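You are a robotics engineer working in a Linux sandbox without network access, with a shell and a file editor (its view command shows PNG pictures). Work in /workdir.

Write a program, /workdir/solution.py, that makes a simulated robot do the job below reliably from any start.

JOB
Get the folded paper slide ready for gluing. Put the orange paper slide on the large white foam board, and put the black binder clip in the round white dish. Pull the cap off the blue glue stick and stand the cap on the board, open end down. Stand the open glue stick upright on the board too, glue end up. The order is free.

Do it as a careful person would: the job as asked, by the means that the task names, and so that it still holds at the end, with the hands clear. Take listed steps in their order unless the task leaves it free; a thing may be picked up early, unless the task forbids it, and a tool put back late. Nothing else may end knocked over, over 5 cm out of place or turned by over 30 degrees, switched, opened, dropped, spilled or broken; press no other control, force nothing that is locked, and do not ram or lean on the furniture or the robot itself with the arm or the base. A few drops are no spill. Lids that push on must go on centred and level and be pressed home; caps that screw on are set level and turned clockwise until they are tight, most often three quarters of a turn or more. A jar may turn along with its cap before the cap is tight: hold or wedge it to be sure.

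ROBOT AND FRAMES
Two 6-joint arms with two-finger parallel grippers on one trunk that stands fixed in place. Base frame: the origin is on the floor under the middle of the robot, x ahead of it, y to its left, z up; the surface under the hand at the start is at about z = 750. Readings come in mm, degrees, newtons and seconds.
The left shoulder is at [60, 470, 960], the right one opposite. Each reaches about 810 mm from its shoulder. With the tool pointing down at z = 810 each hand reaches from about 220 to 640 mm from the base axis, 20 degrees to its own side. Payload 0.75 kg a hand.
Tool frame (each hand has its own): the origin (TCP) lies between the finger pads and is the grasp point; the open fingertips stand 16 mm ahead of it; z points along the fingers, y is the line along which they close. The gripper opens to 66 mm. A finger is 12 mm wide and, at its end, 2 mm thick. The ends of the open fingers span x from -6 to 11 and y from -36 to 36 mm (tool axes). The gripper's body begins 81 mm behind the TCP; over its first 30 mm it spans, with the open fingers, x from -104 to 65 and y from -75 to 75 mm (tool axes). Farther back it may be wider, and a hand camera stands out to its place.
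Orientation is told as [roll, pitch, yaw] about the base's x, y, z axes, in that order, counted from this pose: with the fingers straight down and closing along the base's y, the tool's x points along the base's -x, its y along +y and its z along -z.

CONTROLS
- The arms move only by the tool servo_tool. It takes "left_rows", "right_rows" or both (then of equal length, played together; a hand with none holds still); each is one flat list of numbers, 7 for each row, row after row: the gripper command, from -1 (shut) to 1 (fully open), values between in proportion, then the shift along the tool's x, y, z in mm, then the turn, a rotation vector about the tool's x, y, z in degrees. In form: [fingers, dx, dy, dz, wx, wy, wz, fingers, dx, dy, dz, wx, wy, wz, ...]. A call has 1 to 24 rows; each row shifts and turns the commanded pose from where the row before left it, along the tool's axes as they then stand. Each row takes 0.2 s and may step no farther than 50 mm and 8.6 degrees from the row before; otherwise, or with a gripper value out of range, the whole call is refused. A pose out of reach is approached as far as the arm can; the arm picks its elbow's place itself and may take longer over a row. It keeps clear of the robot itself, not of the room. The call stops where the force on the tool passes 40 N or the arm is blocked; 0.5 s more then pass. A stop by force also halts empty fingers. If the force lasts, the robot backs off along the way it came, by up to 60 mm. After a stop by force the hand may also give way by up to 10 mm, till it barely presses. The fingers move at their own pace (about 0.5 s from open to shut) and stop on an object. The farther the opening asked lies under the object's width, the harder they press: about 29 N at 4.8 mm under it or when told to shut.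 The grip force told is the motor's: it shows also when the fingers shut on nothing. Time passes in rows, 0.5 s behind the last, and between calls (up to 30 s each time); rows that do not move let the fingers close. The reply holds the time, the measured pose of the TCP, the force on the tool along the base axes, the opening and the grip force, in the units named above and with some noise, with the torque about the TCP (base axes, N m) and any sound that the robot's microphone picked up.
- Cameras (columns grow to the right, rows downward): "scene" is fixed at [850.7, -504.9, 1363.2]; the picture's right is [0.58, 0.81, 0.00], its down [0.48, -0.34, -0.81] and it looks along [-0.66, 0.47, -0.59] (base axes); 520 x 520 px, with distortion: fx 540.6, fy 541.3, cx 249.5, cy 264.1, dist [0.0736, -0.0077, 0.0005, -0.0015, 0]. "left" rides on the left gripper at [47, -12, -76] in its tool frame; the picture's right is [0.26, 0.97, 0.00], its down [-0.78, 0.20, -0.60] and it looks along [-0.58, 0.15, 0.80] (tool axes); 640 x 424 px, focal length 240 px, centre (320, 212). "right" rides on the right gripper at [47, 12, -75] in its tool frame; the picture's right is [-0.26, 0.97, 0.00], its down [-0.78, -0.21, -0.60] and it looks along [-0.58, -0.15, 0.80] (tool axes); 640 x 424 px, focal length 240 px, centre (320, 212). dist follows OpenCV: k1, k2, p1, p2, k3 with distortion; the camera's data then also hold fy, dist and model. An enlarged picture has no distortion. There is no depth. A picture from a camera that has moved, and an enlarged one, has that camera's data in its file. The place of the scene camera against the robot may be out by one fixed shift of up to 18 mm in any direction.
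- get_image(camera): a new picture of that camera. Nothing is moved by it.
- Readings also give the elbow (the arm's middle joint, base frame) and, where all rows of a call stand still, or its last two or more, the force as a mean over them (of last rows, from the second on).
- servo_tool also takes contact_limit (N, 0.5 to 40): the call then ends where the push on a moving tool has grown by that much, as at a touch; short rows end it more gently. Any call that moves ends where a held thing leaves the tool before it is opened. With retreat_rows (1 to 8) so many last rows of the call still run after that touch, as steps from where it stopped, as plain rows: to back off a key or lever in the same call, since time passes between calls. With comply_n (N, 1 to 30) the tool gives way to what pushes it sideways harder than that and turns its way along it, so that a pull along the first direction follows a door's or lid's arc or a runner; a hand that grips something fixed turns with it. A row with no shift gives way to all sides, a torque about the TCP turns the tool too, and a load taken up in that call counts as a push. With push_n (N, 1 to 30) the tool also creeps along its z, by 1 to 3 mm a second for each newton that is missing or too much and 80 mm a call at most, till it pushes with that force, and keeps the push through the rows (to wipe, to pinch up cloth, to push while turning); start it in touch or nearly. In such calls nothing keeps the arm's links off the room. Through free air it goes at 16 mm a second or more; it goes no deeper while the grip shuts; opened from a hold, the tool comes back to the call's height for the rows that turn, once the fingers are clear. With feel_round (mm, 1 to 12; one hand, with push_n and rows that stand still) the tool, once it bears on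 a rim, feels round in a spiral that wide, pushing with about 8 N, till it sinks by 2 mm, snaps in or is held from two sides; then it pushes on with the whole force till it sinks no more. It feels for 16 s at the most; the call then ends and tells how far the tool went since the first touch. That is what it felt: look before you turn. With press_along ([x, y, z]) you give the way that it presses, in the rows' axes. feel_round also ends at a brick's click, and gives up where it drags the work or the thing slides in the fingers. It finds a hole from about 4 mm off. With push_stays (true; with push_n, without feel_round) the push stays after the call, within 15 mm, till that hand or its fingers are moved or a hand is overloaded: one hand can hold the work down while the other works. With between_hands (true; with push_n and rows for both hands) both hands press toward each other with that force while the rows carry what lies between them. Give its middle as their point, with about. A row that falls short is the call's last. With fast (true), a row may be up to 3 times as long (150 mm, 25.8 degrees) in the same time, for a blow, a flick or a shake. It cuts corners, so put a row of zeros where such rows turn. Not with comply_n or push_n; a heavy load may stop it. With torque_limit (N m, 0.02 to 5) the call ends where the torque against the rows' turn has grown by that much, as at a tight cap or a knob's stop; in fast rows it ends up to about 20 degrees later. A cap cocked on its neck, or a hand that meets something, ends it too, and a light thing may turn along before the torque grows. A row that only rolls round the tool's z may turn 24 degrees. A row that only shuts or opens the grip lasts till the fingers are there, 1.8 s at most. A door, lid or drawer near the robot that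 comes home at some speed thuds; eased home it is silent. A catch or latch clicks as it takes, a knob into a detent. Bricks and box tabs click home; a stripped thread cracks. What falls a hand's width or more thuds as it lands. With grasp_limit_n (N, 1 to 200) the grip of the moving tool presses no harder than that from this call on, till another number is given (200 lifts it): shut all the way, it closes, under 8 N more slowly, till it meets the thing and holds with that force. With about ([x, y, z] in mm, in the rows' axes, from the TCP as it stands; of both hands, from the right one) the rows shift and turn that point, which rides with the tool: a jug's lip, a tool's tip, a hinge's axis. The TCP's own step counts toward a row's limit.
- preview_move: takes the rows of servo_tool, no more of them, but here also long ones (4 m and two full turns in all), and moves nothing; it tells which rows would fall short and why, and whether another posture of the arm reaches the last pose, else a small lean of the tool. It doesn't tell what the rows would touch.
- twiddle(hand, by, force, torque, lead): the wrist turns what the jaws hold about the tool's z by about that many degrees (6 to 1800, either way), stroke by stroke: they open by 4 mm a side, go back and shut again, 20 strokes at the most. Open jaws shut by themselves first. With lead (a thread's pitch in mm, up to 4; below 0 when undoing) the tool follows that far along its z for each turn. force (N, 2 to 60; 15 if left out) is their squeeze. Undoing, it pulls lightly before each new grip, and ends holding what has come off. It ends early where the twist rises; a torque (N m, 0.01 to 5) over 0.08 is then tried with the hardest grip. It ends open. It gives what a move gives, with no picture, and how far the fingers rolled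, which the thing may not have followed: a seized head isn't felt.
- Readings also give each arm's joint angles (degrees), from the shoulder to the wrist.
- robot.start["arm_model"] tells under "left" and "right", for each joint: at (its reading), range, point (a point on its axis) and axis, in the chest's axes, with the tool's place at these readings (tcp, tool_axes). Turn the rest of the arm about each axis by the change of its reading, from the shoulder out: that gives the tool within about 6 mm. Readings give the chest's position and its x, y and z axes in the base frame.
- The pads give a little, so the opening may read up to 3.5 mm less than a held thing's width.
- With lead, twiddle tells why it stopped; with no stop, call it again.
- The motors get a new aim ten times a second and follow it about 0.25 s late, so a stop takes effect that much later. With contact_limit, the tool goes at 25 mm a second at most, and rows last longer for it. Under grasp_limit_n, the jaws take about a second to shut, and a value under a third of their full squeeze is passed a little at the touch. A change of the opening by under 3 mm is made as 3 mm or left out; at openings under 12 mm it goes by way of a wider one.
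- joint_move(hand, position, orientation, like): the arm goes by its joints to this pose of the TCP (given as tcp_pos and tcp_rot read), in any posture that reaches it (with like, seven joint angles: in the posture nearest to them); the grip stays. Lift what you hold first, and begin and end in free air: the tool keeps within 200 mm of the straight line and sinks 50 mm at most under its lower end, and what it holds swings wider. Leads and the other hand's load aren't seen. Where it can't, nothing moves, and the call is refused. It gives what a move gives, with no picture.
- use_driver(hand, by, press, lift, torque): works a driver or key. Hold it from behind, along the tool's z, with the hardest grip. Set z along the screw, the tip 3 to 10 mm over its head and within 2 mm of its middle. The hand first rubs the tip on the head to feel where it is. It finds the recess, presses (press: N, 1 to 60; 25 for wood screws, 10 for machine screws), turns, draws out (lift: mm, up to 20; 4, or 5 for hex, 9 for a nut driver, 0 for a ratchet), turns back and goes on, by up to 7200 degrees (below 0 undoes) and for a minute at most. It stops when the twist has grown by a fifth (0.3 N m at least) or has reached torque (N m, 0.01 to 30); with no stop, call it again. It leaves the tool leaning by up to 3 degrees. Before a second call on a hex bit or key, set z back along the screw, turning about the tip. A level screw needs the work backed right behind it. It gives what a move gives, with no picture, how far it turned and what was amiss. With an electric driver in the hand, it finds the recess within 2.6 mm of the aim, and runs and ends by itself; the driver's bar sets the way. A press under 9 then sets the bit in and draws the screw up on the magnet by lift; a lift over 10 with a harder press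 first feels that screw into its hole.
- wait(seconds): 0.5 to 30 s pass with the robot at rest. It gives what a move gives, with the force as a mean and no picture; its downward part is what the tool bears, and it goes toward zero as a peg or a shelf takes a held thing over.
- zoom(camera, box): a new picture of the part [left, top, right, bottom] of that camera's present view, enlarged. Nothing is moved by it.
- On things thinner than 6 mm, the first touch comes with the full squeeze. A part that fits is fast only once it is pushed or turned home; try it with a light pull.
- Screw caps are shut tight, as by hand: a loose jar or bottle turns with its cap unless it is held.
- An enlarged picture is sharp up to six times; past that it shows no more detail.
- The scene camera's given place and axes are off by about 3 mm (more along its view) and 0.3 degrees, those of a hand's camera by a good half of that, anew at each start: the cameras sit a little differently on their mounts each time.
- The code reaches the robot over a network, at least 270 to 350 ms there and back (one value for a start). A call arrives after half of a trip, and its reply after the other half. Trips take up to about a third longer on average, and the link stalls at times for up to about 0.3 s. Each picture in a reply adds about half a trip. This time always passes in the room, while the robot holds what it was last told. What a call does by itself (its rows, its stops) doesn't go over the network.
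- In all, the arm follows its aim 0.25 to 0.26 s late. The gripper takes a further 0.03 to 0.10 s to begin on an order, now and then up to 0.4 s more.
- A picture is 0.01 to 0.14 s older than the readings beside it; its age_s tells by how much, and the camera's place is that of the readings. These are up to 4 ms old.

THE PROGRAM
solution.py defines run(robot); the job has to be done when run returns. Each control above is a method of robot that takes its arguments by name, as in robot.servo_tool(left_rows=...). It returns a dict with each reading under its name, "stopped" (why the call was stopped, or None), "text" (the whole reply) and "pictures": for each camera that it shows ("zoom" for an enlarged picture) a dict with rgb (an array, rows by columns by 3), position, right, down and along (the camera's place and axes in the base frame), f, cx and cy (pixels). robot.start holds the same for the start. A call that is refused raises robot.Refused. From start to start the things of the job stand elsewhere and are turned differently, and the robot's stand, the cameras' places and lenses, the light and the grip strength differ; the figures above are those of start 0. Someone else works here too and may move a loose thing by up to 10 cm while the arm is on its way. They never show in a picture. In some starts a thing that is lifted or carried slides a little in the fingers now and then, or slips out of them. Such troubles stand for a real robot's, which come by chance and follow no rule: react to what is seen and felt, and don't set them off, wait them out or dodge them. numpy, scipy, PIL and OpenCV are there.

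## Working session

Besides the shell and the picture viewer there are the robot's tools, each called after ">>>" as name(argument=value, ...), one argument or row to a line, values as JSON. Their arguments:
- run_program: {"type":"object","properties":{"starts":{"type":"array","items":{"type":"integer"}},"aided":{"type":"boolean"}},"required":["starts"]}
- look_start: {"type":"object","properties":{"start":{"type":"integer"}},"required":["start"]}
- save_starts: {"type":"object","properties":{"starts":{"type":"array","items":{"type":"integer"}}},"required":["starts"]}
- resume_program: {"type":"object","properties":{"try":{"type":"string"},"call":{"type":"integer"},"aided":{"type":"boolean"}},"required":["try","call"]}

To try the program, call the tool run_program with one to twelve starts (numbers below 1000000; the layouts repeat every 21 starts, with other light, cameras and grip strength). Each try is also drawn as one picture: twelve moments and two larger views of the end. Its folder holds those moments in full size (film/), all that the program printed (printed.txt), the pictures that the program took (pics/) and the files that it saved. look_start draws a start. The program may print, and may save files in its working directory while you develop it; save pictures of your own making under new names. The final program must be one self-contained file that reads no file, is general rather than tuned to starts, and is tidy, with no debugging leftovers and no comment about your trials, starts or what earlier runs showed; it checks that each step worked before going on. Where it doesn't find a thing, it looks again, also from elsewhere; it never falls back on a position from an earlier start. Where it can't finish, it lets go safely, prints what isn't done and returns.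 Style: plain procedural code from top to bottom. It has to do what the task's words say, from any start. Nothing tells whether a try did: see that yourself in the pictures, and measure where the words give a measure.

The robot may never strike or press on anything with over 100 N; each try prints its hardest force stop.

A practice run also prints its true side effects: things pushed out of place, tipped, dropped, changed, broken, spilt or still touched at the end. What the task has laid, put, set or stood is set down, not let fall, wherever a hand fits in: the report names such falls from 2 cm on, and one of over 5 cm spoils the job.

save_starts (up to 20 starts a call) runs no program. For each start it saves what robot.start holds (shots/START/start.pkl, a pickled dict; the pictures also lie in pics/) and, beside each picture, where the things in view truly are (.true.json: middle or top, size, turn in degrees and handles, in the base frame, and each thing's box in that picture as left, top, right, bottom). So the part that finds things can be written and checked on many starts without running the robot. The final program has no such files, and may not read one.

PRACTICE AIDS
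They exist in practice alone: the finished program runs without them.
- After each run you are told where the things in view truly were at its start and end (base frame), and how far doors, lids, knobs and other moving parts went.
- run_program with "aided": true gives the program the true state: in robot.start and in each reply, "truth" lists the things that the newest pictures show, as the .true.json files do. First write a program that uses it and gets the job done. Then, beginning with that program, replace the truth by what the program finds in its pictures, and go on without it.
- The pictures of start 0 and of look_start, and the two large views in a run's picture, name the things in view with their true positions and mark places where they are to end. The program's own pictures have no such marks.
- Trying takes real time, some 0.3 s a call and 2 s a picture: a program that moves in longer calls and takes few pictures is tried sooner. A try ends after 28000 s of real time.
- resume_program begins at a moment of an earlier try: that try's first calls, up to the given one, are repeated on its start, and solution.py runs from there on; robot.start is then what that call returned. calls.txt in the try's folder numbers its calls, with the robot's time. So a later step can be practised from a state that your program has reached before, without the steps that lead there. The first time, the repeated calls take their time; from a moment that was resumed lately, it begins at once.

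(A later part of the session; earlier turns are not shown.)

```bash
cd /workdir; cat src/10_base.py
```

```text
"""Get the folded paper slide ready for gluing.

The hands' true poses are found by matching the table's grain in the hand cameras against a map of it
from the scene camera. Things are found by colour and measured by fitting their outlines.
Units are millimetres and degrees; places are in the base frame.
"""
import itertools

import cv2
import numpy as np
from scipy.optimize import least_squares
from scipy.spatial.transform import Rotation

HANDS = ("left", "right")
TABLE = 750.0
UP = np.array([0.0, 0.0, 1.0])
FINGERS_DOWN = np.diag([-1.0, 1.0, -1.0])
JOINTS = [0, 1, 3, 4, 5, 6]         # the third joint of the readings does not move
WIDE = 66.0                         # full opening
PAD = np.array([3.0, 0.0, 8.0])     # middle of the finger pads in tool axes
HAND_LENGTH = 200.0                 # wrist to TCP
REACH = 592.0                       # shoulder to wrist, short of a stretched arm
CLEAR = TABLE + 135.0               # TCP height that passes over all things
LOOK_BACK = 110.0                   # from how far back along the fingers a thing is first measured
PLINTH = (182.0, 836.0)             # front and top of the robot's own plinth
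STIFFNESS = np.array([200, 230, 350, 90, 100, 30.0])    # of the joints, in N m a radian

# The parts of the job, by the thing that each is about.
PARTS = {"open stick": "standing the open glue stick on the board", "cap": "standing the cap on the board",
         "slide": "putting the slide on the board", "clip": "putting the clip in the dish"}
# For each thing: its width between the fingers, their opening before and after, and how high it is carried.
WIDTH = {"shut stick": 19.5, "open stick": 19, "cap": 19.5, "slide": 0, "clip": 31}
OPENING = {"shut stick": 44, "open stick": 44, "cap": 40, "slide": 16, "clip": 44}
CARRY_HEIGHT = {"shut stick": 10, "open stick": 10, "cap": 10, "slide": 25, "clip": 20}
# How far from its foot a round thing is gripped, standing and lying.
GRIP_HEIGHT = {"shut stick": 75, "open stick": 42, "cap": 15}
LYING_GRIP = {"shut stick": 46, "open stick": 40, "cap": 14}
# Where the things may go on the board, the best place first.
STICK_SPOTS = [(x, y) for y in (-80, -95, -55) for x in (0, -35, 35)]
CAP_SPOTS = [(x, y) for y in (-30, -5, -60, -90, 30) for x in (0, 45, -45)]
SLIDE_SPOTS = [(0, 58), (0, 70), (0, 40), (0, 0), (0, -55)]
DESTINATION = {"shut stick": ("board", STICK_SPOTS), "open stick": ("board", STICK_SPOTS), "cap": ("board", CAP_SPOTS),
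               "slide": ("board", SLIDE_SPOTS), "clip": ("dish", [(0, 0)])}

# Calibration vector: scene camera shift and turn, then for each arm its joint offsets, the sag of four
# joints, and a shift and turn of the tool.
SCENE_PART = slice(0, 6)
ARM_PART = {"left": slice(6, 22), "right": slice(22, 38)}
NO_ERROR = np.zeros(16)
ARM_SPREAD = [2, 1, 1, 4, 2.5, 4] + [1] * 4 + [2] * 3 + [0.3] * 3
CALIBRATION_SPREAD = np.array([12] * 3 + [0.35] * 3 + ARM_SPREAD * 2, float)
ARM_DRIFT = np.array([0] * 10 + [0.5] * 3 + [0.08] * 3)
MAP_BOX = (130, 800, -540, 540)     # x and y range of the table's map, one pixel a millimetre

# The corners of a shut finger's two convex parts, in tool axes.
BLADE = [(8, 0.4, 18.5), (-2.6, 0.4, 18.5), (-27, 6.5, -56.5),
         (20.6, 6.5, -41.5), (18.5, 24.3, -34.5), (-27, 24, -56.5)]
KNUCKLE = [(x, y, z) for x, z in ((22, -40), (30, -47), (29, -58), (24, -72), (-27, -72), (-27, -56)) for y in (5, 24)]


class Failed(Exception):
    """A step did not work out."""


# ---------------------------------------------------------------- geometry and kinematics

def turn(vector):
    """Rotation matrix of a rotation vector."""
    return cv2.Rodrigues(np.radians(np.asarray(vector, float)))[0]


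def turn_between(a, b):
    """Rotation vector, in base axes, that takes the axes a to the axes b."""
    return Rotation.from_matrix(b @ a.T).as_rotvec(degrees=True)


def swing(a, b):
    """The least turn that takes the direction a to the direction b."""
    axis = np.cross(a, b)
    angle = np.degrees(np.arctan2(np.linalg.norm(axis), np.dot(a, b)))
    if np.linalg.norm(axis) < 1e-6:
        axis = np.cross(a, [1, 2, 3])
    return turn(axis / np.linalg.norm(axis) * angle)


def attitude(heading, tilt=0.0, lean=0.0):
    """Tool axes: the fingers point down, tilted toward the heading and leaning to its left."""
    return turn([0, 0, heading]) @ turn([lean, 0, 0]) @ turn([0, -tilt, 0]) @ FINGERS_DOWN


def level(heading):
    return np.array([np.cos(np.radians(heading)), np.sin(np.radians(heading)), 0.0])


def heading_of(vector):
    return np.degrees(np.arctan2(vector[1], vector[0]))


def wrap(angle, period=360.0):
    return (angle + period / 2) % period - period / 2


def at_height(point, z):
    return np.array([point[0], point[1], z], float)


def apart(a, b):
    """Distance on the table."""
    return float(np.hypot(a[0] - b[0], a[1] - b[1]))


def chain(arm, q):
    """TCP, tool axes and Jacobian (per radian) of the ideal arm."""
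    rot, shift, axes, points = np.eye(3), np.zeros(3), [], []
    for axis, point, angle in zip(arm["axis"], arm["point"], q - arm["zero"]):
        axes.append(rot @ axis)
        points.append(rot @ point + shift)
        step = turn(axis * angle)
        shift = shift + rot @ (point - step @ point)
        rot = rot @ step
    tcp = rot @ arm["tcp"] + shift
    return tcp, rot @ arm["axes"], np.vstack([np.cross(axes, tcp - np.array(points)).T, np.transpose(axes)])


def forward(arm, q, error=NO_ERROR):
    """TCP, tool axes and Jacobian at the read joint angles q, for an arm with the given errors."""
    tcp, axes, jacobian = chain(arm, q)
    if not error.any():
        return tcp, axes, jacobian
    bent = q + error[:6]
    bent[1:5] += error[6:10] * jacobian[2, 1:5] / 500
    tcp, axes, jacobian = chain(arm, bent)
    return tcp + axes @ error[10:13], axes @ turn(error[13:]), jacobian


def inverse(arm, tcp, axes, seed, error=NO_ERROR):
    """Joint angles near the seed for a tool pose, or None."""
    q, weight = np.array(seed, float), np.array([1, 1, 1, 200, 200, 200.0])
    for _ in range(40):
        p, r, jacobian = forward(arm, q, error)
        miss = weight * np.r_[tcp - p, np.radians(turn_between(r, axes))]
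        if np.abs(miss).max() < 0.02:
            return q
        a = jacobian * weight[:, None]
        step = np.linalg.solve(a.T @ a + 4 * np.eye(6), a.T @ miss)
        q += np.degrees(step * min(1.0, 0.3 / np.abs(step).max()))
    return None


def new_arm(start, hand):
    model, chest = start["arm_model"][hand], np.array(start["chest position"], float)
    axis = np.array(model["axis"], float)[JOINTS]
    arm = {"axis": axis / np.linalg.norm(axis, axis=1)[:, None],
           "point": np.array(model["point"], float)[JOINTS] + chest,
           "zero": np.array(model["at"], float)[JOINTS],
           "range": np.array(model["range"], float)[JOINTS],
           "tcp": np.array(model["tcp"], float) + chest,
           "axes": Rotation.from_matrix(np.transpose(model["tool_axes"])).as_matrix(),
           "play": np.zeros((2, 6)), "opening": WIDE, "matches": 0, "held": None, "aim_known": True, "bad_poses": []}
    arm["shoulder"] = arm["point"][1]
    tcp, axes = read_pose(start, hand)
    picture = start["pictures"][hand]
    arm["camera_place"] = axes.T @ (picture["position"] - tcp)
    arm["camera_axes"] = axes.T @ camera_axes(picture)
    arm["camera_shift"] = np.zeros(3)
    arm["q"] = inverse(arm, tcp, axes, arm["zero"])
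    arm["aim"] = arm["q"].copy()
    return arm


def read_pose(reply, hand):
    rot = Rotation.from_euler("xyz", reply[hand + "_tcp_rot"], degrees=True).as_matrix()
    return np.array(reply[hand + "_tcp_pos"], float), rot @ FINGERS_DOWN


def new_state(robot):
    """All that the program knows: the robot's readings, its calibration and where the things are."""
    state = {"robot": robot, "now": robot.start, "calibration": np.zeros(38),
             "covariance": np.diag(CALIBRATION_SPREAD ** 2), "places": {}, "lost": {}, "laid": set(),
             "opened": False, "tries": dict.fromkeys(PARTS, 10)}
    for hand in HANDS:
        state[hand] = new_arm(robot.start, hand)
    return state


def error_of(state, hand):
    return state["calibration"][ARM_PART[hand]]


def pose_of(state, hand):
    """Where the hand truly is."""
    return forward(state[hand], state[hand]["q"], error_of(state, hand))[:2]


def posture_for(state, hand, tcp, axes):
    """Joint angles for a true tool pose, clear of the joints' limits and of a straight wrist, or None."""
    arm = state[hand]
    wrist = tcp - HAND_LENGTH * axes[:, 2]
    if not 200 < np.linalg.norm(wrist - arm["shoulder"]) < REACH:
        return None
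    side = arm["axis"][0][2]
    bearing = heading_of(wrist - arm["shoulder"])
    heading = heading_of(np.cross(axes[:, 1], UP))
    q = np.array([side * bearing, 35, 80, 0, 65, side * wrap(bearing - heading)])
    upright = attitude(heading)
    for share in (0.0, 0.4, 0.7, 1.0):
        tilted = turn(share * turn_between(upright, axes)) @ upright
        q = inverse(arm, wrist + HAND_LENGTH * tilted[:, 2], tilted, q, error_of(state, hand))
        if q is None:
            return None
    inside = np.all(q > arm["range"][:, 0] + 6) and np.all(q < arm["range"][:, 1] - 6)
    return q if inside and q[4] > 14 else None


# ---------------------------------------------------------------- moving

def take_readings(state, reply):
    state["now"] = reply
    for hand in HANDS:
        seed = np.array(reply[hand + "_joint angles"], float)[JOINTS]
        q = inverse(state[hand], *read_pose(reply, hand), seed)
        state[hand]["q"] = seed if q is None else q


def play_of(arm, q):
    """By how much each joint's aim has to lead it, backward and forward, to overcome its friction."""
    tcp, axes, _ = chain(arm, q)
    lever = apart(tcp - HAND_LENGTH * axes[:, 2], arm["shoulder"])
    usual = np.array([[-0.2, 0.65 - 0.0048 * lever, -0.45, -0.25, -0.3, -0.25], [0.2, 0.72, 0.45, 0.25, 0.3, 0.25]])
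    return usual + arm["play"]


def rows_through(arm, aims):
    """Rows that take the commanded pose through these joint aims."""
    rows, (tcp, axes, _) = [], chain(arm, arm["aim"])
    for aim in aims:
        goal, goal_axes, _ = chain(arm, aim)
        shift, spin = goal - tcp, turn_between(axes, goal_axes)
        count = int(max(np.linalg.norm(shift) / 48, np.linalg.norm(spin) / 8.3)) + 1
        for _ in range(count):
            rows.append([2 * arm["opening"] / WIDE - 1, *(axes.T @ shift / count), *(axes.T @ spin / count)])
            axes = turn(spin / count) @ axes
        tcp = goal
    return rows


def lose(state, hand):
    """Note that the held thing has slipped out, and where to look for it."""
    name, state[hand]["held"] = state[hand]["held"][0], None
    state["places"].pop(name, None)
    state["lost"][name] = at_height(pose_of(state, hand)[0], TABLE)
    raise Failed("the %s has slipped out" % name)


def send(state, aims):
    """Command each named hand's joint aims in turn. Tells whether no arm was stopped or fell short."""
    rows = {hand: rows_through(state[hand], aims[hand]) for hand in aims}
    for first in range(0, max(map(len, rows.values())), 24):
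        flat = {hand + "_rows": np.ravel(rows[hand][first:first + 24]).tolist() for hand in aims}
        reply = state["robot"].servo_tool(**flat)
        take_readings(state, reply)
        if reply["stopped"] or any("out of reach" in key for key in reply):
            print("a move ended early:", reply["stopped"] or "out of reach")
            for hand in aims:
                state[hand].update(aim=state[hand]["q"].copy(), aim_known=False)
            for hand in aims:
                if state[hand]["held"] and "(%s hand): the held thing left" % hand in (reply["stopped"] or ""):
                    lose(state, hand)
            return False
    for hand in aims:
        state[hand]["aim"] = np.array(aims[hand][-1])
    return True


def follow(state, hand, path, learn=True):
    """Move through joint postures, each joint's aim leading it by its play."""
    arm = state[hand]
    lead, way, last, aims = arm["aim"] - arm["q"], np.zeros(6), arm["q"], []
    for q in path:
        moving = np.abs(q - last) > [0.03, 0.035, 0.06, 0.15, 0.12, 0.2]
        way = np.where(moving, np.sign(q - last), way)
        last = np.where(moving, q, last)
        play = play_of(arm, q)
        aims.append(last + np.where(way > 0, play[1], np.where(way < 0, play[0], lead)))
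    if not send(state, {hand: aims + aims[-1:]}):
        raise Failed("the %s hand could not finish a move" % hand)
    if learn and not arm["aim_known"]:
        arm.update(aim=arm["aim"] + arm["q"] - last, aim_known=True)
    elif learn:
        surprise = np.clip(last - arm["q"], -0.6, 0.6) * (way != 0)
        arm["play"] += surprise * np.array([np.where(way < 0, 0.55, 0.25), np.where(way > 0, 0.55, 0.25)])


def line(state, hand, tcp, axes=None, step=20.0, learn=True):
    """Move the TCP along a straight line, by so many millimetres a row."""
    arm = state[hand]
    start, start_axes = pose_of(state, hand)
    spin = np.zeros(3) if axes is None else turn_between(start_axes, axes)
    count = int(max(np.linalg.norm(tcp - start) / step, np.linalg.norm(spin) / (step / 4))) + 1
    q, path = arm["q"], []
    for share in np.arange(1, count + 1) / count:
        q = inverse(arm, start + share * (tcp - start), turn(share * spin) @ start_axes, q, error_of(state, hand))
        if q is None:
            raise Failed("a place is out of the %s hand's reach" % hand)
        path.append(q)
    follow(state, hand, path, learn)


def settle(state, hand, tcp, axes, within):
    """Work off what the joints' friction leaves of a move. What will not go is an obstacle, and is not kept as play."""
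    arm, play = state[hand], state[hand]["play"].copy()
    for _ in range(6):
        here, here_axes, jacobian = forward(arm, arm["q"], error_of(state, hand))
        if np.linalg.norm(turn_between(here_axes, axes)) > 1.3 or np.linalg.norm(tcp - here) > 8:
            line(state, hand, tcp, axes)
        elif np.linalg.norm(tcp - here) > within:
            change = np.degrees(np.linalg.solve(jacobian[:3, :3], tcp - here))
            follow(state, hand, [arm["q"] + np.r_[change, 0, 0, 0]])
        else:
            return
    if np.linalg.norm(tcp - pose_of(state, hand)[0]) > within + 1:
        arm["play"] = play


def travel(state, hand, tcp, axes):
    """Go to a far pose: up, across above all things, and down."""
    arm, error = state[hand], error_of(state, hand)
    here, here_axes = pose_of(state, hand)
    if here[2] < CLEAR - 10:
        line(state, hand, at_height(here, CLEAR), here_axes, step=30)
    above = at_height(tcp, max(tcp[2], CLEAR))
    goal = posture_for(state, hand, above, axes)
    if goal is None:
        raise Failed("a place is out of the %s hand's reach" % hand)
    start, path = arm["q"], []
    count = int(np.max(np.abs(goal - start) / [4, 4, 5, 7, 7, 7])) + 1
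    for share in np.arange(1, count + 1) / count:
        q = start + share * (goal - start)
        p, r, _ = forward(arm, q, error)
        if p[2] < CLEAR - 10:
            raised = inverse(arm, at_height(p, CLEAR - 10), r, q, error)
            q = q if raised is None else raised
        path.append(q)
    follow(state, hand, path)
    if tcp[2] < above[2]:
        line(state, hand, tcp, axes)


def grip(state, hand, opening):
    """Open or shut the fingers with the arm at rest. Returns the opening that they come to."""
    arm = state[hand]
    arm["opening"] = opening
    send(state, {hand: [arm["aim"]] * 3})
    return state["now"][hand + "_opening"]


# ---------------------------------------------------------------- cameras

def camera_axes(picture):
    return Rotation.from_matrix(np.column_stack([picture["right"], picture["down"], picture["along"]])).as_matrix()


def camera_of(state, view, calibration=None):
    """True place and axes of the camera that took a view."""
    calibration = state["calibration"] if calibration is None else calibration
    if view["camera"] == "scene":
        error = calibration[SCENE_PART]
        return view["position"] + error[:3], turn(error[3:]) @ camera_axes(view)
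    arm = state[view["camera"]]
    tcp, axes, _ = forward(arm, view["q"], calibration[ARM_PART[view["camera"]]])
    return tcp + axes @ (arm["camera_place"] + arm["camera_shift"]), axes @ arm["camera_axes"]


def project(view, camera, points):
    """Pixels of points; those behind the camera land far outside the picture."""
    local = (np.asarray(points) - camera[0]) @ camera[1]
    depth = np.maximum(local[..., 2], 1.0)
    x, y = local[..., 0] / depth, local[..., 1] / depth
    if "dist" in view:
        k1, k2, p1, p2, k3 = view["dist"]
        r = np.minimum(x * x + y * y, 2.0)
        gain = 1 + r * (k1 + r * (k2 + r * k3))
        x, y = x * gain + 2 * p1 * x * y + p2 * (r + 2 * x * x), y * gain + p1 * (r + 2 * y * y) + 2 * p2 * x * y
    pixels = np.stack([view["cx"] + view["f"] * x, view["cy"] + view.get("fy", view["f"]) * y], -1)
    return np.where(local[..., 2:] > 1, np.clip(pixels, -2e4, 2e4), -2e4)


def rays_of(view, camera, pixels):
    pixels = np.asarray(pixels, float).reshape(-1, 1, 2)
    matrix = np.array([[view["f"], 0, view["cx"]], [0, view.get("fy", view["f"]), view["cy"]], [0, 0, 1]])
    flat = cv2.undistortPoints(pixels, matrix, np.array(view.get("dist", [0.0] * 5), float))[:, 0]
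    return np.c_[flat, np.ones(len(flat))] @ camera[1].T


def meet_level(origin, rays, z=TABLE):
    """Where rays meet a level plane; those that never do land far away."""
    return origin + rays * ((z - origin[2]) / np.minimum(rays[..., 2:], -1e-3))


def as_view(state, camera, picture):
    """A picture with its camera's name and, for a hand's camera, the arm's posture."""
    view = dict(picture, camera=camera)
    if camera != "scene":
        arm = state[camera]
        axes = camera_axes(picture) @ arm["camera_axes"].T
        q = inverse(arm, picture["position"] - axes @ arm["camera_place"], axes, arm["q"])
        arm["q"] = view["q"] = arm["q"] if q is None else q
        view["opening"] = state["now"][camera + "_opening"]
        view["mount"] = (arm["camera_place"] + arm["camera_shift"], arm["camera_axes"])
    return view


def snap(state, camera):
    return as_view(state, camera, state["robot"].get_image(camera=camera)["pictures"][camera])


def zoom(state, camera, box):
    reply = state["robot"].zoom(camera=camera, box=[int(round(value)) for value in box])
    return as_view(state, camera, reply["pictures"]["zoom"])


# ---------------------------------------------------------------- calibration on the table's grain

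def table_grid(box):
    x, y = np.meshgrid(np.arange(box[0], box[1]), np.arange(box[2], box[3]), indexing="ij")
    return np.stack([x, y, np.full(x.shape, TABLE)], -1).astype(np.float32)


def grain_of(view, camera, points):
    """The table's fine pattern at a grid of points, scaled to even contrast; zero where no table shows."""
    pixels = project(view, camera, points).astype(np.float32)
    image = cv2.remap(view["rgb"], pixels[..., 0], pixels[..., 1], cv2.INTER_LINEAR)
    hue, saturation, value = cv2.split(cv2.cvtColor(cv2.GaussianBlur(image, (0, 0), 1), cv2.COLOR_RGB2HSV))
    wood = (hue > 4) & (hue < 30) & (saturation > 25) & (saturation < 140) & (value > 45)
    wood = cv2.erode(wood.astype(np.uint8), np.ones((7, 7), np.uint8)).astype(np.float32)
    grey = np.log(cv2.cvtColor(image, cv2.COLOR_RGB2GRAY).astype(np.float32) + 5)

    def blur(values, width):
        return cv2.GaussianBlur(values * wood, (0, 0), width) / (cv2.GaussianBlur(wood, (0, 0), width) + 1e-4)

    fine = blur(grey, 0.8) - blur(grey, 2.5)
    return wood * fine / np.sqrt(blur(fine * fine, 6) + 1e-6)


def map_table(state):
    """Map the table's grain from enlarged scene pictures, by the scene camera's given place."""
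    scene = state["robot"].start["pictures"]["scene"]
    given = (scene["position"], camera_axes(scene))
    size = scene["rgb"].shape[0]
    work = project(scene, given, table_grid((230, 660, -400, 420))[::10, ::10]).reshape(-1, 2)
    work = work[np.all((work > 0) & (work < size), axis=1)]
    side, grid = size * 0.3, table_grid(MAP_BOX)
    low, high = work.min(0), work.max(0)
    corners = [np.linspace(a, max(a, b - side), int(np.ceil((b - a) / side))) for a, b in zip(low, high)]
    total, count = np.zeros(grid.shape[:2], np.float32), np.zeros(grid.shape[:2], np.float32)
    for left in np.minimum(corners[0], size - side):
        for top in np.minimum(corners[1], size - side):
            if np.all((work > [left, top]) & (work < [left + side, top + side]), axis=1).sum() > 100:
                grain = grain_of(zoom(state, "scene", [left, top, left + side, top + side]), given, grid)
                total += grain
                count += grain != 0
    state["map"] = total / np.maximum(count, 1)


def map_to_table(state, points, calibration):
    """Where points of the map truly lie."""
    given, error = state["robot"].start["pictures"]["scene"]["position"], calibration[SCENE_PART]
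    return meet_level(given + error[:3], (points - given) @ turn(error[3:]).T)


def match_grain(state, view, calibration, search):
    """Pixels of a hand's view and the points of the map that show the same grain."""
    half, table_map = 16, state["map"]
    camera = camera_of(state, view, calibration)
    grid = table_grid(MAP_BOX)
    points = map_to_table(state, grid, calibration)
    grain = grain_of(view, camera, points)
    coarseness = np.sum((points - camera[0]) ** 2, axis=-1) / (camera[0][2] - TABLE) / view["f"]
    seen, found, edge = [], [], half + search
    for i in range(edge, grain.shape[0] - edge, 14):
        for j in range(edge, grain.shape[1] - edge, 14):
            if coarseness[i, j] > 2.2 or grain[i, j] == 0:
                continue
            patch, around = grain[i - half:i + half, j - half:j + half], table_map[i - edge:i + edge, j - edge:j + edge]
            if np.mean(patch != 0) < 0.85 or np.mean(around != 0) < 0.4:
                continue
            score = cv2.matchTemplate(around, patch, cv2.TM_CCORR) / patch.size
            a, b = np.unravel_index(score.argmax(), score.shape)
            if 0 < a < 2 * search and 0 < b < 2 * search and score[a, b] > 0.25:
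                fine = [(s[2] - s[0]) / (4 * s[1] - 2 * s[0] - 2 * s[2] + 1e-9)
                        for s in (score[a - 1:a + 2, b], score[a, b - 1:b + 2])]
                seen.append(points[i, j])
                found.append(grid[i, j] + [a + fine[0] - search, b + fine[1] - search, 0])
    if len(seen) < 12:
        return None
    seen, found = np.array(seen), np.array(found)
    agree = cv2.findHomography(seen[:, :2], found[:, :2], cv2.RANSAC, 2.0, maxIters=5000)[1]
    if agree is None or agree.sum() < max(12, 0.4 * len(seen)):
        return None
    agree = agree.ravel() > 0
    return project(view, camera, seen[agree]), found[agree]


def first_match(state, view):
    """A rough match of the grain. For an arm that is hardly known yet, several errors of the wrist are tried."""
    if state[view["camera"]]["matches"] >= 3:
        return match_grain(state, view, state["calibration"], 22)
    for wrist in sorted(itertools.product((0, -6, 6), (0, -4, 4), (0, -6, 6)), key=np.linalg.norm):
        guess = state["calibration"].copy()
        guess[ARM_PART[view["camera"]]][3:6] += wrist
        match = match_grain(state, view, guess, 45)
        if match is not None:
            return match
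    return None


def calibrate(state, view):
    """Update the calibration from a hand's view by an iterated Kalman step, if the grain matches."""
    prior, covariance = state["calibration"], state["covariance"].copy()
    part = ARM_PART[view["camera"]]
    covariance[part, part] += np.diag(ARM_DRIFT ** 2)
    root = np.linalg.cholesky(covariance)
    calibration = prior
    for fine in (False, True):
        match = match_grain(state, view, calibration, 4) if fine else first_match(state, view)
        if match is None:
            return
        pixels, points = match
        weight = 2 * min(1.0, np.sqrt(30 / len(points)))

        def misses(scaled):
            guess = prior + root @ scaled
            camera = camera_of(state, view, guess)
            gap = meet_level(camera[0], rays_of(view, camera, pixels)) - map_to_table(state, points, guess)
            return np.r_[weight * gap[:, :2].ravel(), scaled]

        fit = least_squares(misses, np.linalg.solve(root, calibration - prior), method="lm", x_scale=1.0)
        calibration = prior + root @ fit.x
    if np.sum(fit.x ** 2) <= 80:
        state[view["camera"]]["matches"] += 1
        state["calibration"] = calibration
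        state["covariance"] = root @ np.linalg.inv(fit.jac.T @ fit.jac) @ root.T


def look(state, hand):
    """A new view from a hand's camera, which also serves the calibration."""
    view = snap(state, hand)
    calibrate(state, view)
    return view
```

```bash
cd /workdir; cat src/20_vision.py; cut -c1-170 runs/028_start4006/calls.txt | tail -70; ls runs/028_start4006/pics | grep png | tail -40
```

```text
# ---------------------------------------------------------------- outlines

def colours_of(view):
    """Masks of the things' colours, judged against the wood of the table."""
    if "colours" not in view:
        red, green, blue = cv2.split(np.log(cv2.GaussianBlur(view["rgb"].astype(np.float32), (0, 0), 0.6) + 8))
        full = np.log(255)      # where only the red is burnt out, the green tells how red it is
        red = np.where((red > full) & (green < full), np.maximum(red, blue + 1.85 * (green - blue)), red)
        light, warmth = (red + green + blue) / 3, red - blue
        wood = (warmth > 0.15) & (warmth < 0.8) & (red - green > 0.2 * warmth) & (light > 4.2)
        light = light - (np.median(light[wood]) if wood.mean() > 0.02 else 5.0)
        warmth = warmth - (np.median(warmth[wood]) if wood.mean() > 0.02 else 0.42)
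        darkness = -(light + np.maximum(warmth, 0)) * (warmth > -0.72)
        view["colours"] = {
            "orange": (warmth > np.maximum(0.27 - 0.6 * light, 0.07)) & (red - green > 0.25 * (red - blue)),
            "blue": warmth < -0.72,
            "black": darkness > 0.8,
            "pale": (warmth < -0.2) & (warmth > -0.72) & (light > -0.9),
            "white": (warmth < -0.32) & (warmth > -0.72) & (light > -0.4) | (np.minimum(red, blue) > full),
            "wood": (np.abs(warmth) < 0.15) & (light > -0.6),
            "dim": light < -0.5, "hollow": light < -1.55,
            "light": light, "warmth": warmth, "darkness": darkness}
    return view["colours"]


def filled(mask, crack=3):
    """A mask with its cracks and holes closed."""
    closed = cv2.morphologyEx(mask.astype(np.uint8), cv2.MORPH_CLOSE, np.ones((crack, crack), np.uint8))
    return cv2.drawContours(closed, cv2.findContours(closed, cv2.RETR_EXTERNAL, cv2.CHAIN_APPROX_SIMPLE)[0], -1, 1, -1)


def finger_parts(opening):
    """Convex parts of both fingers in tool axes: the two blades first."""
    return [np.array(part) * [1, side, 1] + [0, side * opening / 2, 0] for part in (BLADE, KNUCKLE) for side in (-1, 1)]


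def hull_of(view, camera, points):
    pixels = project(view, camera, points)
    return pixels[cv2.convexHull(pixels.astype(np.float32), returnPoints=False)[:, 0]]


def outside_by(hull, pixels):
    """How far pixels lie outside a convex outline; below zero inside."""
    along = np.roll(hull, -1, axis=0) - hull
    normals = along[:, ::-1] * [1, -1] / (np.linalg.norm(along, axis=1, keepdims=True) + 1e-9)
    return np.max(pixels @ normals.T - np.sum(hull * normals, axis=1), axis=1)


def open_sight(view):
    """Mask of what the camera's own fingers do not hide."""
    sight = np.ones(view["rgb"].shape[:2], np.uint8)
    if "mount" in view:
        for part in finger_parts(view["opening"]):
            cv2.fillConvexPoly(sight, np.int32(hull_of(view, view["mount"], part)), 0)
        sight = cv2.erode(sight, np.ones((2 * int(view["f"] / 60) + 1,) * 2, np.uint8))
    return sight > 0


def paint(view, camera, parts, pixels, softness):
    """How much of a thing's colour shows at these pixels. Its parts are (points, coloured), each convex."""
    shade = np.zeros(len(pixels))
    for points, coloured in sorted(parts, key=lambda part: -np.linalg.norm(part[0].mean(0) - camera[0])):
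        cover = 0.5 - 0.5 * np.tanh(0.85 * outside_by(hull_of(view, camera, points), pixels) / softness)
        shade += cover * (coloured - shade)
    return shade


def window_round(view, camera, parts, margin, count):
    """An even sample of the pixels round a thing, which of them are in the picture, and the thing's size in pixels."""
    limit = np.array(view["rgb"].shape[1::-1])
    corners = np.vstack([points for points, coloured in parts if coloured])
    pixels = np.clip(project(view, camera, corners), -limit, 2 * limit)
    size = np.sqrt(np.prod(np.ptp(pixels, axis=0)) + 1)
    low, high = np.int32(pixels.min(0) - margin * size - 2), np.int32(pixels.max(0) + margin * size + 2)
    step = max(1, int(np.sqrt(np.prod(high - low) / count)))
    pixels = np.mgrid[low[0]:high[0]:step, low[1]:high[1]:step].reshape(2, -1).T
    return pixels, np.all((pixels >= 0) & (pixels < limit), axis=1), size


def edge_of(sight, parts, blur):
    """Pixels along the edge of a thing as it is thought to be, how much of its colour they show, and how softly."""
    view, camera, mask, seen = sight
    pixels, inside, size = window_round(view, camera, parts, 0.2, 12000)
    softness = max(0.8, min(blur * size, 7.0), 0.012 * size)
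    weight = cv2.GaussianBlur(seen.astype(np.float32), (0, 0), softness)
    shown = cv2.GaussianBlur((mask & seen).astype(np.float32), (0, 0), softness) / (weight + 1e-6)
    pixels = pixels[inside]
    pixels = pixels[seen[pixels[:, 1], pixels[:, 0]]]
    pixels = pixels[np.abs(paint(view, camera, parts, pixels, 2 * softness) - 0.5) < 0.48]
    pixels = pixels[::len(pixels) // 900 + 1]
    return pixels, shown[pixels[:, 1], pixels[:, 0]], softness


def overlap_of(sights, parts, least_seen):
    """How well a thing and the masks of its colour overlap, from 0 to 1, if at least such a share of it is seen."""
    both = either = whole = 0
    for view, camera, mask, seen in sights:
        pixels, inside, _ = window_round(view, camera, parts, 0.15, 3000)
        due = paint(view, camera, parts, pixels, 0.3) > 0.5
        columns, rows = (pixels * inside[:, None]).T
        shown, visible = mask[rows, columns], seen[rows, columns] & inside
        both += np.mean(due & shown & visible)
        either += np.mean((due | shown) & visible)
        whole += np.mean(due)
    return both / max(either, least_seen * whole, 1e-6)


def fit_outline(sights, parts_at, guess, blurs=(0.06, 0.0), stay=0.01, least_seen=0.5):
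    """Fit the figures that place a thing to sights of it. Returns them and the overlap.

    A sight is (view, camera, mask of the thing's colour, mask of what is seen).
    The figures stay near the guess with the given weight.
    """
    for blur in blurs:
        edges = [edge_of(sight, parts_at(guess), blur) for sight in sights]
        if sum(len(pixels) for pixels, _, _ in edges) < 20:
            return guess, 0.0

        def misses(change):
            parts = parts_at(guess + change)
            return np.concatenate([paint(*sight[:2], parts, pixels, softness) - shown
                                   for sight, (pixels, shown, softness) in zip(sights, edges)] + [stay * change])

        guess = guess + least_squares(misses, np.zeros(len(guess)), method="lm", x_scale=1.0, ftol=1e-3,
                                      max_nfev=20 * len(guess)).x
    return guess, overlap_of(sights, parts_at(guess), least_seen)


def fit_fingers(state, hand, views):
    """Find how far a hand's camera sits from its given place, by where the open fingertips show."""
    view = views[0]
    mask = np.all([colours_of(each)["dim"] for each in views], axis=0)
    tips = np.zeros(mask.shape, np.uint8)
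    for blade in finger_parts(view["opening"])[:2]:
        cv2.fillConvexPoly(tips, np.int32(hull_of(view, view["mount"], 0.6 * blade[:2].mean(0) + 0.4 * blade)), 1)
    seen = cv2.dilate(tips, np.ones((21, 21), np.uint8)) > 0
    solid = cv2.morphologyEx(mask.astype(np.uint8), cv2.MORPH_CLOSE, np.ones((15, 15), np.uint8)) > 0

    def blades(shift):
        return [(blade - shift, True) for blade in finger_parts(view["opening"])[:2]]

    shift, _ = fit_outline([(view, view["mount"], solid, seen)], blades, np.zeros(3), (0.02, 0.0))
    if np.linalg.norm(shift) < 11:
        state[hand]["camera_shift"] = shift
132 258.6 s servo_tool
133 260.9 s servo_tool
134 262.1 s servo_tool
135 262.5 s get_image
136 269.5 s servo_tool
137 269.9 s get_image
138 274.0 s servo_tool
139 274.3 s get_image
140 278.9 s servo_tool
141 280.1 s servo_tool
142 280.4 s get_image
143 286.8 s servo_tool
144 289.2 s servo_tool
145 290.4 s servo_tool
146 290.8 s get_image
147 296.4 s servo_tool
148 296.7 s get_image
149 300.8 s servo_tool
150 301.1 s get_image
151 304.3 s servo_tool
152 304.6 s get_image
153 307.6 s servo_tool
154 308.8 s servo_tool
155 310.2 s servo_tool
156 310.6 s get_image
157 313.4 s servo_tool
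158 313.7 s get_image
159 316.0 s servo_tool
160 317.8 s servo_tool
161 319.1 s servo_tool
162 320.3 s servo_tool
163 321.6 s servo_tool
164 322.8 s servo_tool
165 324.1 s servo_tool
166 325.3 s servo_tool
167 326.9 s servo_tool
168 328.8 s servo_tool
169 329.2 s get_image
170 330.8 s servo_tool
171 333.1 s servo_tool
172 334.9 s servo_tool
173 339.2 s servo_tool
174 339.5 s get_image
175 343.6 s servo_tool
176 345.4 s servo_tool
177 345.8 s get_image
178 349.1 s servo_tool
179 349.4 s get_image
180 353.1 s servo_tool
181 354.4 s servo_tool
182 355.9 s servo_tool
183 356.2 s get_image
184 359.0 s servo_tool
185 359.4 s get_image
186 361.6 s servo_tool
187 363.4 s servo_tool
188 364.6 s servo_tool
189 365.9 s servo_tool
190 367.1 s servo_tool
191 368.4 s servo_tool
192 369.6 s servo_tool
193 371.3 s servo_tool
194 373.2 s servo_tool
195 373.5 s get_image
196 379.4 s servo_tool
197 380.6 s servo_tool
198 380.9 s get_image
199 381.4 s get_image
200 383.3 s servo_tool
201 383.6 s get_image
061_right.png
064_right.png
067_right.png
069_right.png
076_scene.png
078_left.png
082_left.png
087_left.png
095_right.png
097_right.png
108_left.png
110_left.png
125_left.png
133_left.png
135_left.png
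139_left.png
144_left.png
151_scene.png
154_left.png
157_left.png
162_left.png
164_scene.png
166_left.png
169_left.png
174_left.png
176_scene.png
178_left.png
180_left.png
184_left.png
187_left.png
198_left.png
204_scene.png
207_left.png
209_left.png
213_left.png
216_left.png
226_left.png
230_left.png
231_scene.png
233_left.png
```

```bash
cd /workdir; P=runs/028_start4006/pics; cat mont.py; python3 mont.py /tmp/m.png 3 0.7 $P/178_left.png $P/180_left.png $P/184_left.png $P/187_left.png $P/198_left.png $P/207_left.png $P/209_left.png $P/213_left.png $P/216_left.png $P/226_left.png $P/230_left.png $P/233_left.png; cat replay.py
```

```text
import sys
from PIL import Image
def mont(files,out,cols=3,scale=1.0):
    ims=[Image.open(f).convert('RGB') for f in files]
    ims=[i.resize((int(i.width*scale),int(i.height*scale)),Image.LANCZOS) for i in ims]
    w=max(i.width for i in ims);h=max(i.height for i in ims)
    rows=(len(ims)+cols-1)//cols
    M=Image.new('RGB',(w*cols,h*rows))
    for k,i in enumerate(ims): M.paste(i,((k%cols)*w,(k//cols)*h))
    M.save(out)
if __name__=='__main__':
    mont(sys.argv[4:],sys.argv[1],int(sys.argv[2]),float(sys.argv[3]))
import sys,glob,json,pickle,types,re
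from PIL import Image
exec(open('/workdir/dv.py').read())
def note(*a): pass
def pic(f):
    d=json.load(open(f[:-4]+'.json'));d={k:np.array(v,float) if isinstance(v,list) else v for k,v in d.items()}
    d['rgb']=np.array(Image.open(f).convert('RGB'));return d
def replay(run,k):
    st=pickle.load(open(f'/workdir/shots/{k}/start.pkl','rb'))
    F=sorted(glob.glob(f'/workdir/runs/{run}_start{k}/pics/*.png'))
    Z=iter([f for f in F if 'zoom' in f])
    R=types.SimpleNamespace(start=st,zoom=lambda **a:{'pictures':{'zoom':pic(next(Z))}})
    S=new_state(R);map_table(S)
    return S,st,[f for f in F if 'zoom' not in f and '/000_' not in f]
def hview(S,f):
    h='left' if 'left' in f else 'right';p=pic(f);arm=S[h]
    axes=camera_axes(p)@arm['camera_axes'].T;tcp=p['position']-axes@arm['camera_place']
    q=posture_for(dict(S,calibration=np.zeros(38)),h,tcp,axes)
    if q is not None: arm['q']=q
    return as_view(S,h,p)
if __name__=='__main__':
    S,st,F=replay('024',3201)
    for h in HANDS:
        vs=[as_view(S,h,st['pictures'][h])];vs.append(hview(S,[f for f in F if h in f][0]));fit_fingers(S,h,vs)
        for v in vs: calibrate(S,v);print(h,S[h]['matches'],S[h]['camera_shift'])
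    for f in F[2:]:
        n=int(f.split('/')[-1][:3])
        if 'scene' in f or n>266: continue
        v=hview(S,f);h=v['camera'];m=S[h]['matches'];calibrate(S,v)
        s=''
        if n in(74,81,97,106,255,262,265):
            S['places']={'board':(np.array([320,250,750.]),np.eye(3)),'shut stick':(np.array([323,170,755.]),np.eye(3))}
            pl,o=refit(S,v,'shut stick');s=f'{pl[0]} {o:.2f}'
        if h=='right' or s: print(n,h,S[h]['matches']>m,error_of(S,h)[:6],s)
```

View /tmp/m.png

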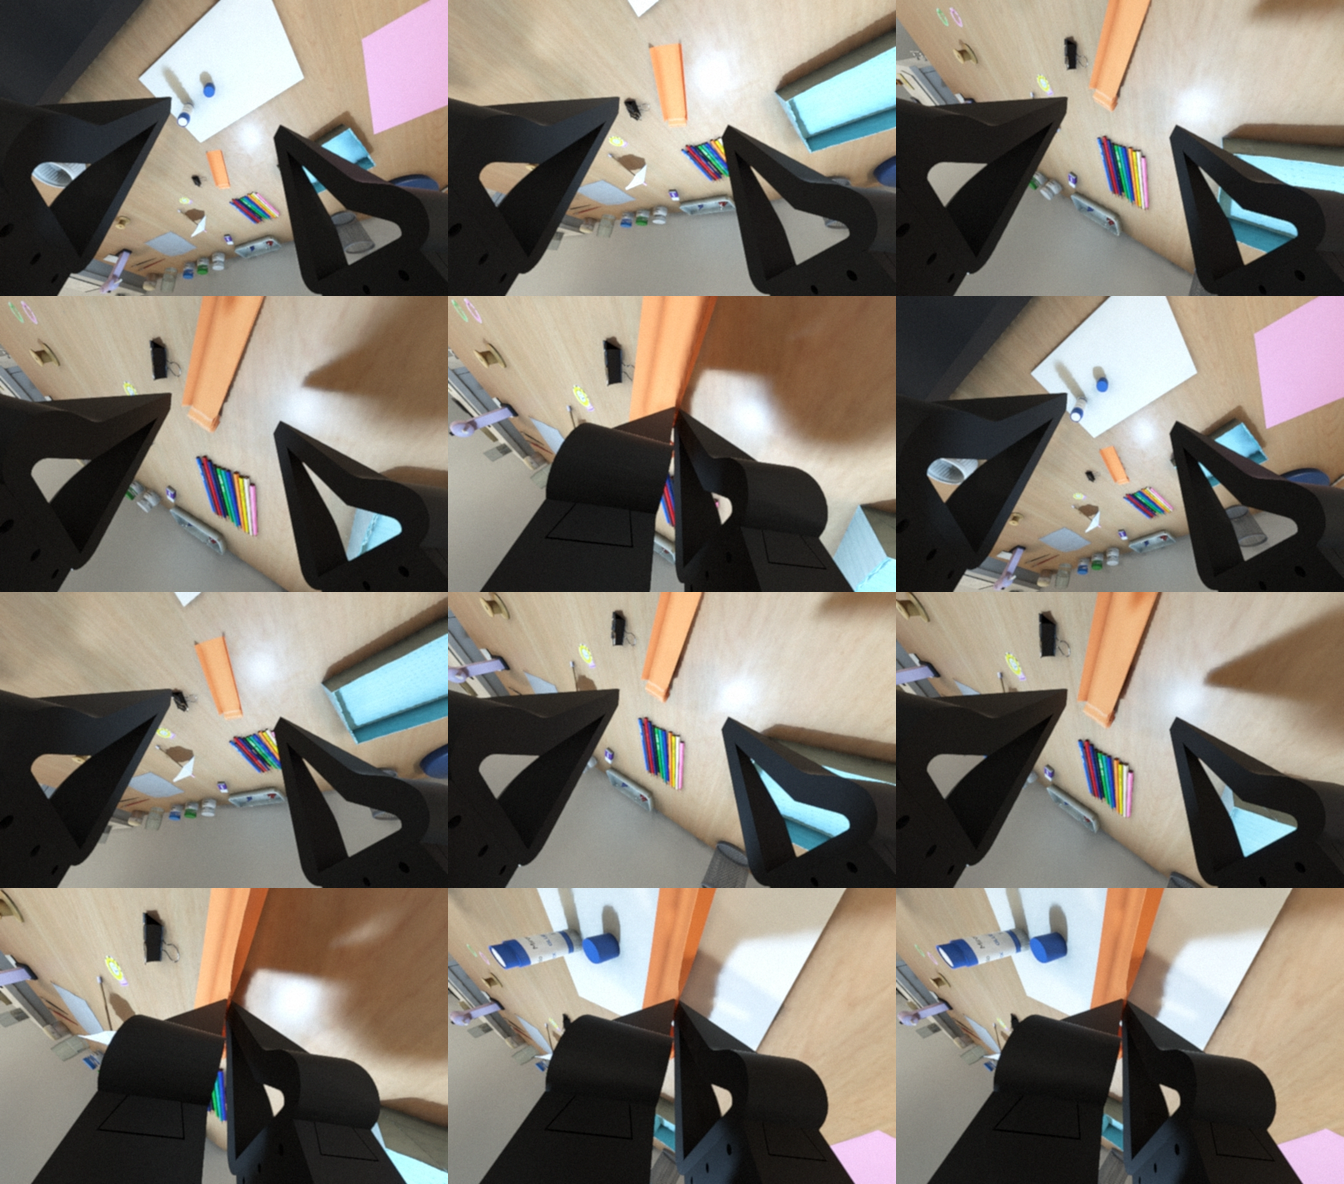

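>>> save_starts(
  starts=[4006],
)

```text
shots/4006: start.pkl, pics/000_scene.true.json, pics/000_right.true.json, pics/000_left.true.json
```

```bash
cd /workdir; cat dv.py; cat msk.py; P=runs/028_start4006/pics; python3 mont.py /tmp/m.png 2 1.0 $P/198_left.png $P/226_left.png $P/230_left.png $P/204_scene.png; ls $P | grep png | head -40 | tr '\n' ' '
```

```text
import glob,pickle,types,time,sys
from PIL import Image
for f in sorted(glob.glob('/workdir/src/[0-9]*.py')): exec(compile(open(f).read(),f,'exec'))
np.set_printoptions(precision=2,suppress=True,linewidth=220)
def load(run):
    D=pickle.load(open((glob.glob(f'/workdir/runs/{run}/data.pkl')+glob.glob(f'/workdir/runs/{run}*/data.pkl'))[0],'rb'))
    S=D['S'];S['robot']=types.SimpleNamespace(start=D['start'])
    for v in D['V']:
        if v['camera']!='scene': v.setdefault('mount',(S[v['camera']]['camera_place'],S[v['camera']]['camera_axes']))
    return S,D['V'],D['T']
def reset(S):
    S['calibration']=np.zeros(38);S['covariance']=np.diag(CALIBRATION_SPREAD**2)
def sheet(ims,cols,out='/tmp/a.png',size=None):
    if size: ims=[cv2.resize(i,size,interpolation=cv2.INTER_AREA if i.shape[1]>size[0] else cv2.INTER_CUBIC) for i in ims]
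    ims=[i if i.ndim==3 else np.dstack([i]*3) for i in ims]
    w=max(i.shape[1] for i in ims);h=max(i.shape[0] for i in ims)
    M=np.zeros((h*((len(ims)+cols-1)//cols),w*cols,3),np.uint8)
    for k,i in enumerate(ims): M[(k//cols)*h:(k//cols)*h+i.shape[0],(k%cols)*w:(k%cols)*w+i.shape[1]]=i
    Image.fromarray(M).save(out)
import json
def shot(k):
    st=pickle.load(open(f'/workdir/shots/{k}/start.pkl','rb'));T={}
    for c in('scene','left','right'):
        for t in json.load(open(f'/workdir/shots/{k}/pics/000_{c}.true.json'))['things']: T.setdefault(t['name'],{}).update(t)
    S=new_state(types.SimpleNamespace(start=st))
    return S,as_view(S,'scene',st['pictures']['scene']),T
RUNS=['007_start1','007_start3','007_start9','007_start13','007_start14','007_start16']
def overlay(v,cam,parts,size=320,mask=None,margin=.35):
    px=project(v,cam,np.vstack([p for p,c in parts]));lo,hi=px.min(0),px.max(0);c=(lo+hi)/2;k=size/((hi-lo).max()*(1+margin))
    M=np.array([[k,0,size/2-k*c[0]],[0,k,size/2-k*c[1]]])
    im=cv2.warpAffine(v['rgb'],M,(size,size),flags=cv2.INTER_CUBIC)
    if mask is not None:
        m=cv2.warpAffine(mask.astype(np.uint8)*255,M,(size,size),flags=cv2.INTER_LINEAR)>127
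        im[cv2.morphologyEx(m.astype(np.uint8),cv2.MORPH_GRADIENT,np.ones((2,2)))>0]=(255,255,0)
    for p,col in parts: cv2.polylines(im,[np.int32((hull_of(v,cam,p)@M[:,:2].T+M[:,2])*8)],True,(255,0,0) if col else (0,255,0),1,cv2.LINE_AA,3)
    return im
import sys,numpy as np,cv2
from PIL import Image
import final_a as S
rows=[]
for f in sys.argv[1:]:
    rgb=np.array(Image.open(f).convert('RGB'));c=S.colours_of({'rgb':rgb})
    w=np.clip((-c['warmth'])/2*255,0,255).astype(np.uint8)
    o=rgb.copy();o[c['blue']]=(255,0,255)
    rows.append(np.hstack([o,cv2.applyColorMap(w,cv2.COLORMAP_JET)[...,::-1]]))
Image.fromarray(np.vstack(rows)).save('/tmp/a.png')
000_left.png 000_right.png 000_scene.png 001_zoom.png 002_zoom.png 003_zoom.png 004_zoom.png 005_zoom.png 006_zoom.png 007_zoom.png 010_left.png 012_right.png 013_scene.png 014_scene.png 016_left.png 022_right.png 027_right.png 031_right.png 034_scene.png 036_left.png 042_right.png 047_right.png 052_right.png 055_right.png 061_right.png 064_right.png 067_right.png 069_right.png 076_scene.png 078_left.png 082_left.png 087_left.png 095_right.png 097_right.png 108_left.png 110_left.png 125_left.png 133_left.png 135_left.png 139_left.png 
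```

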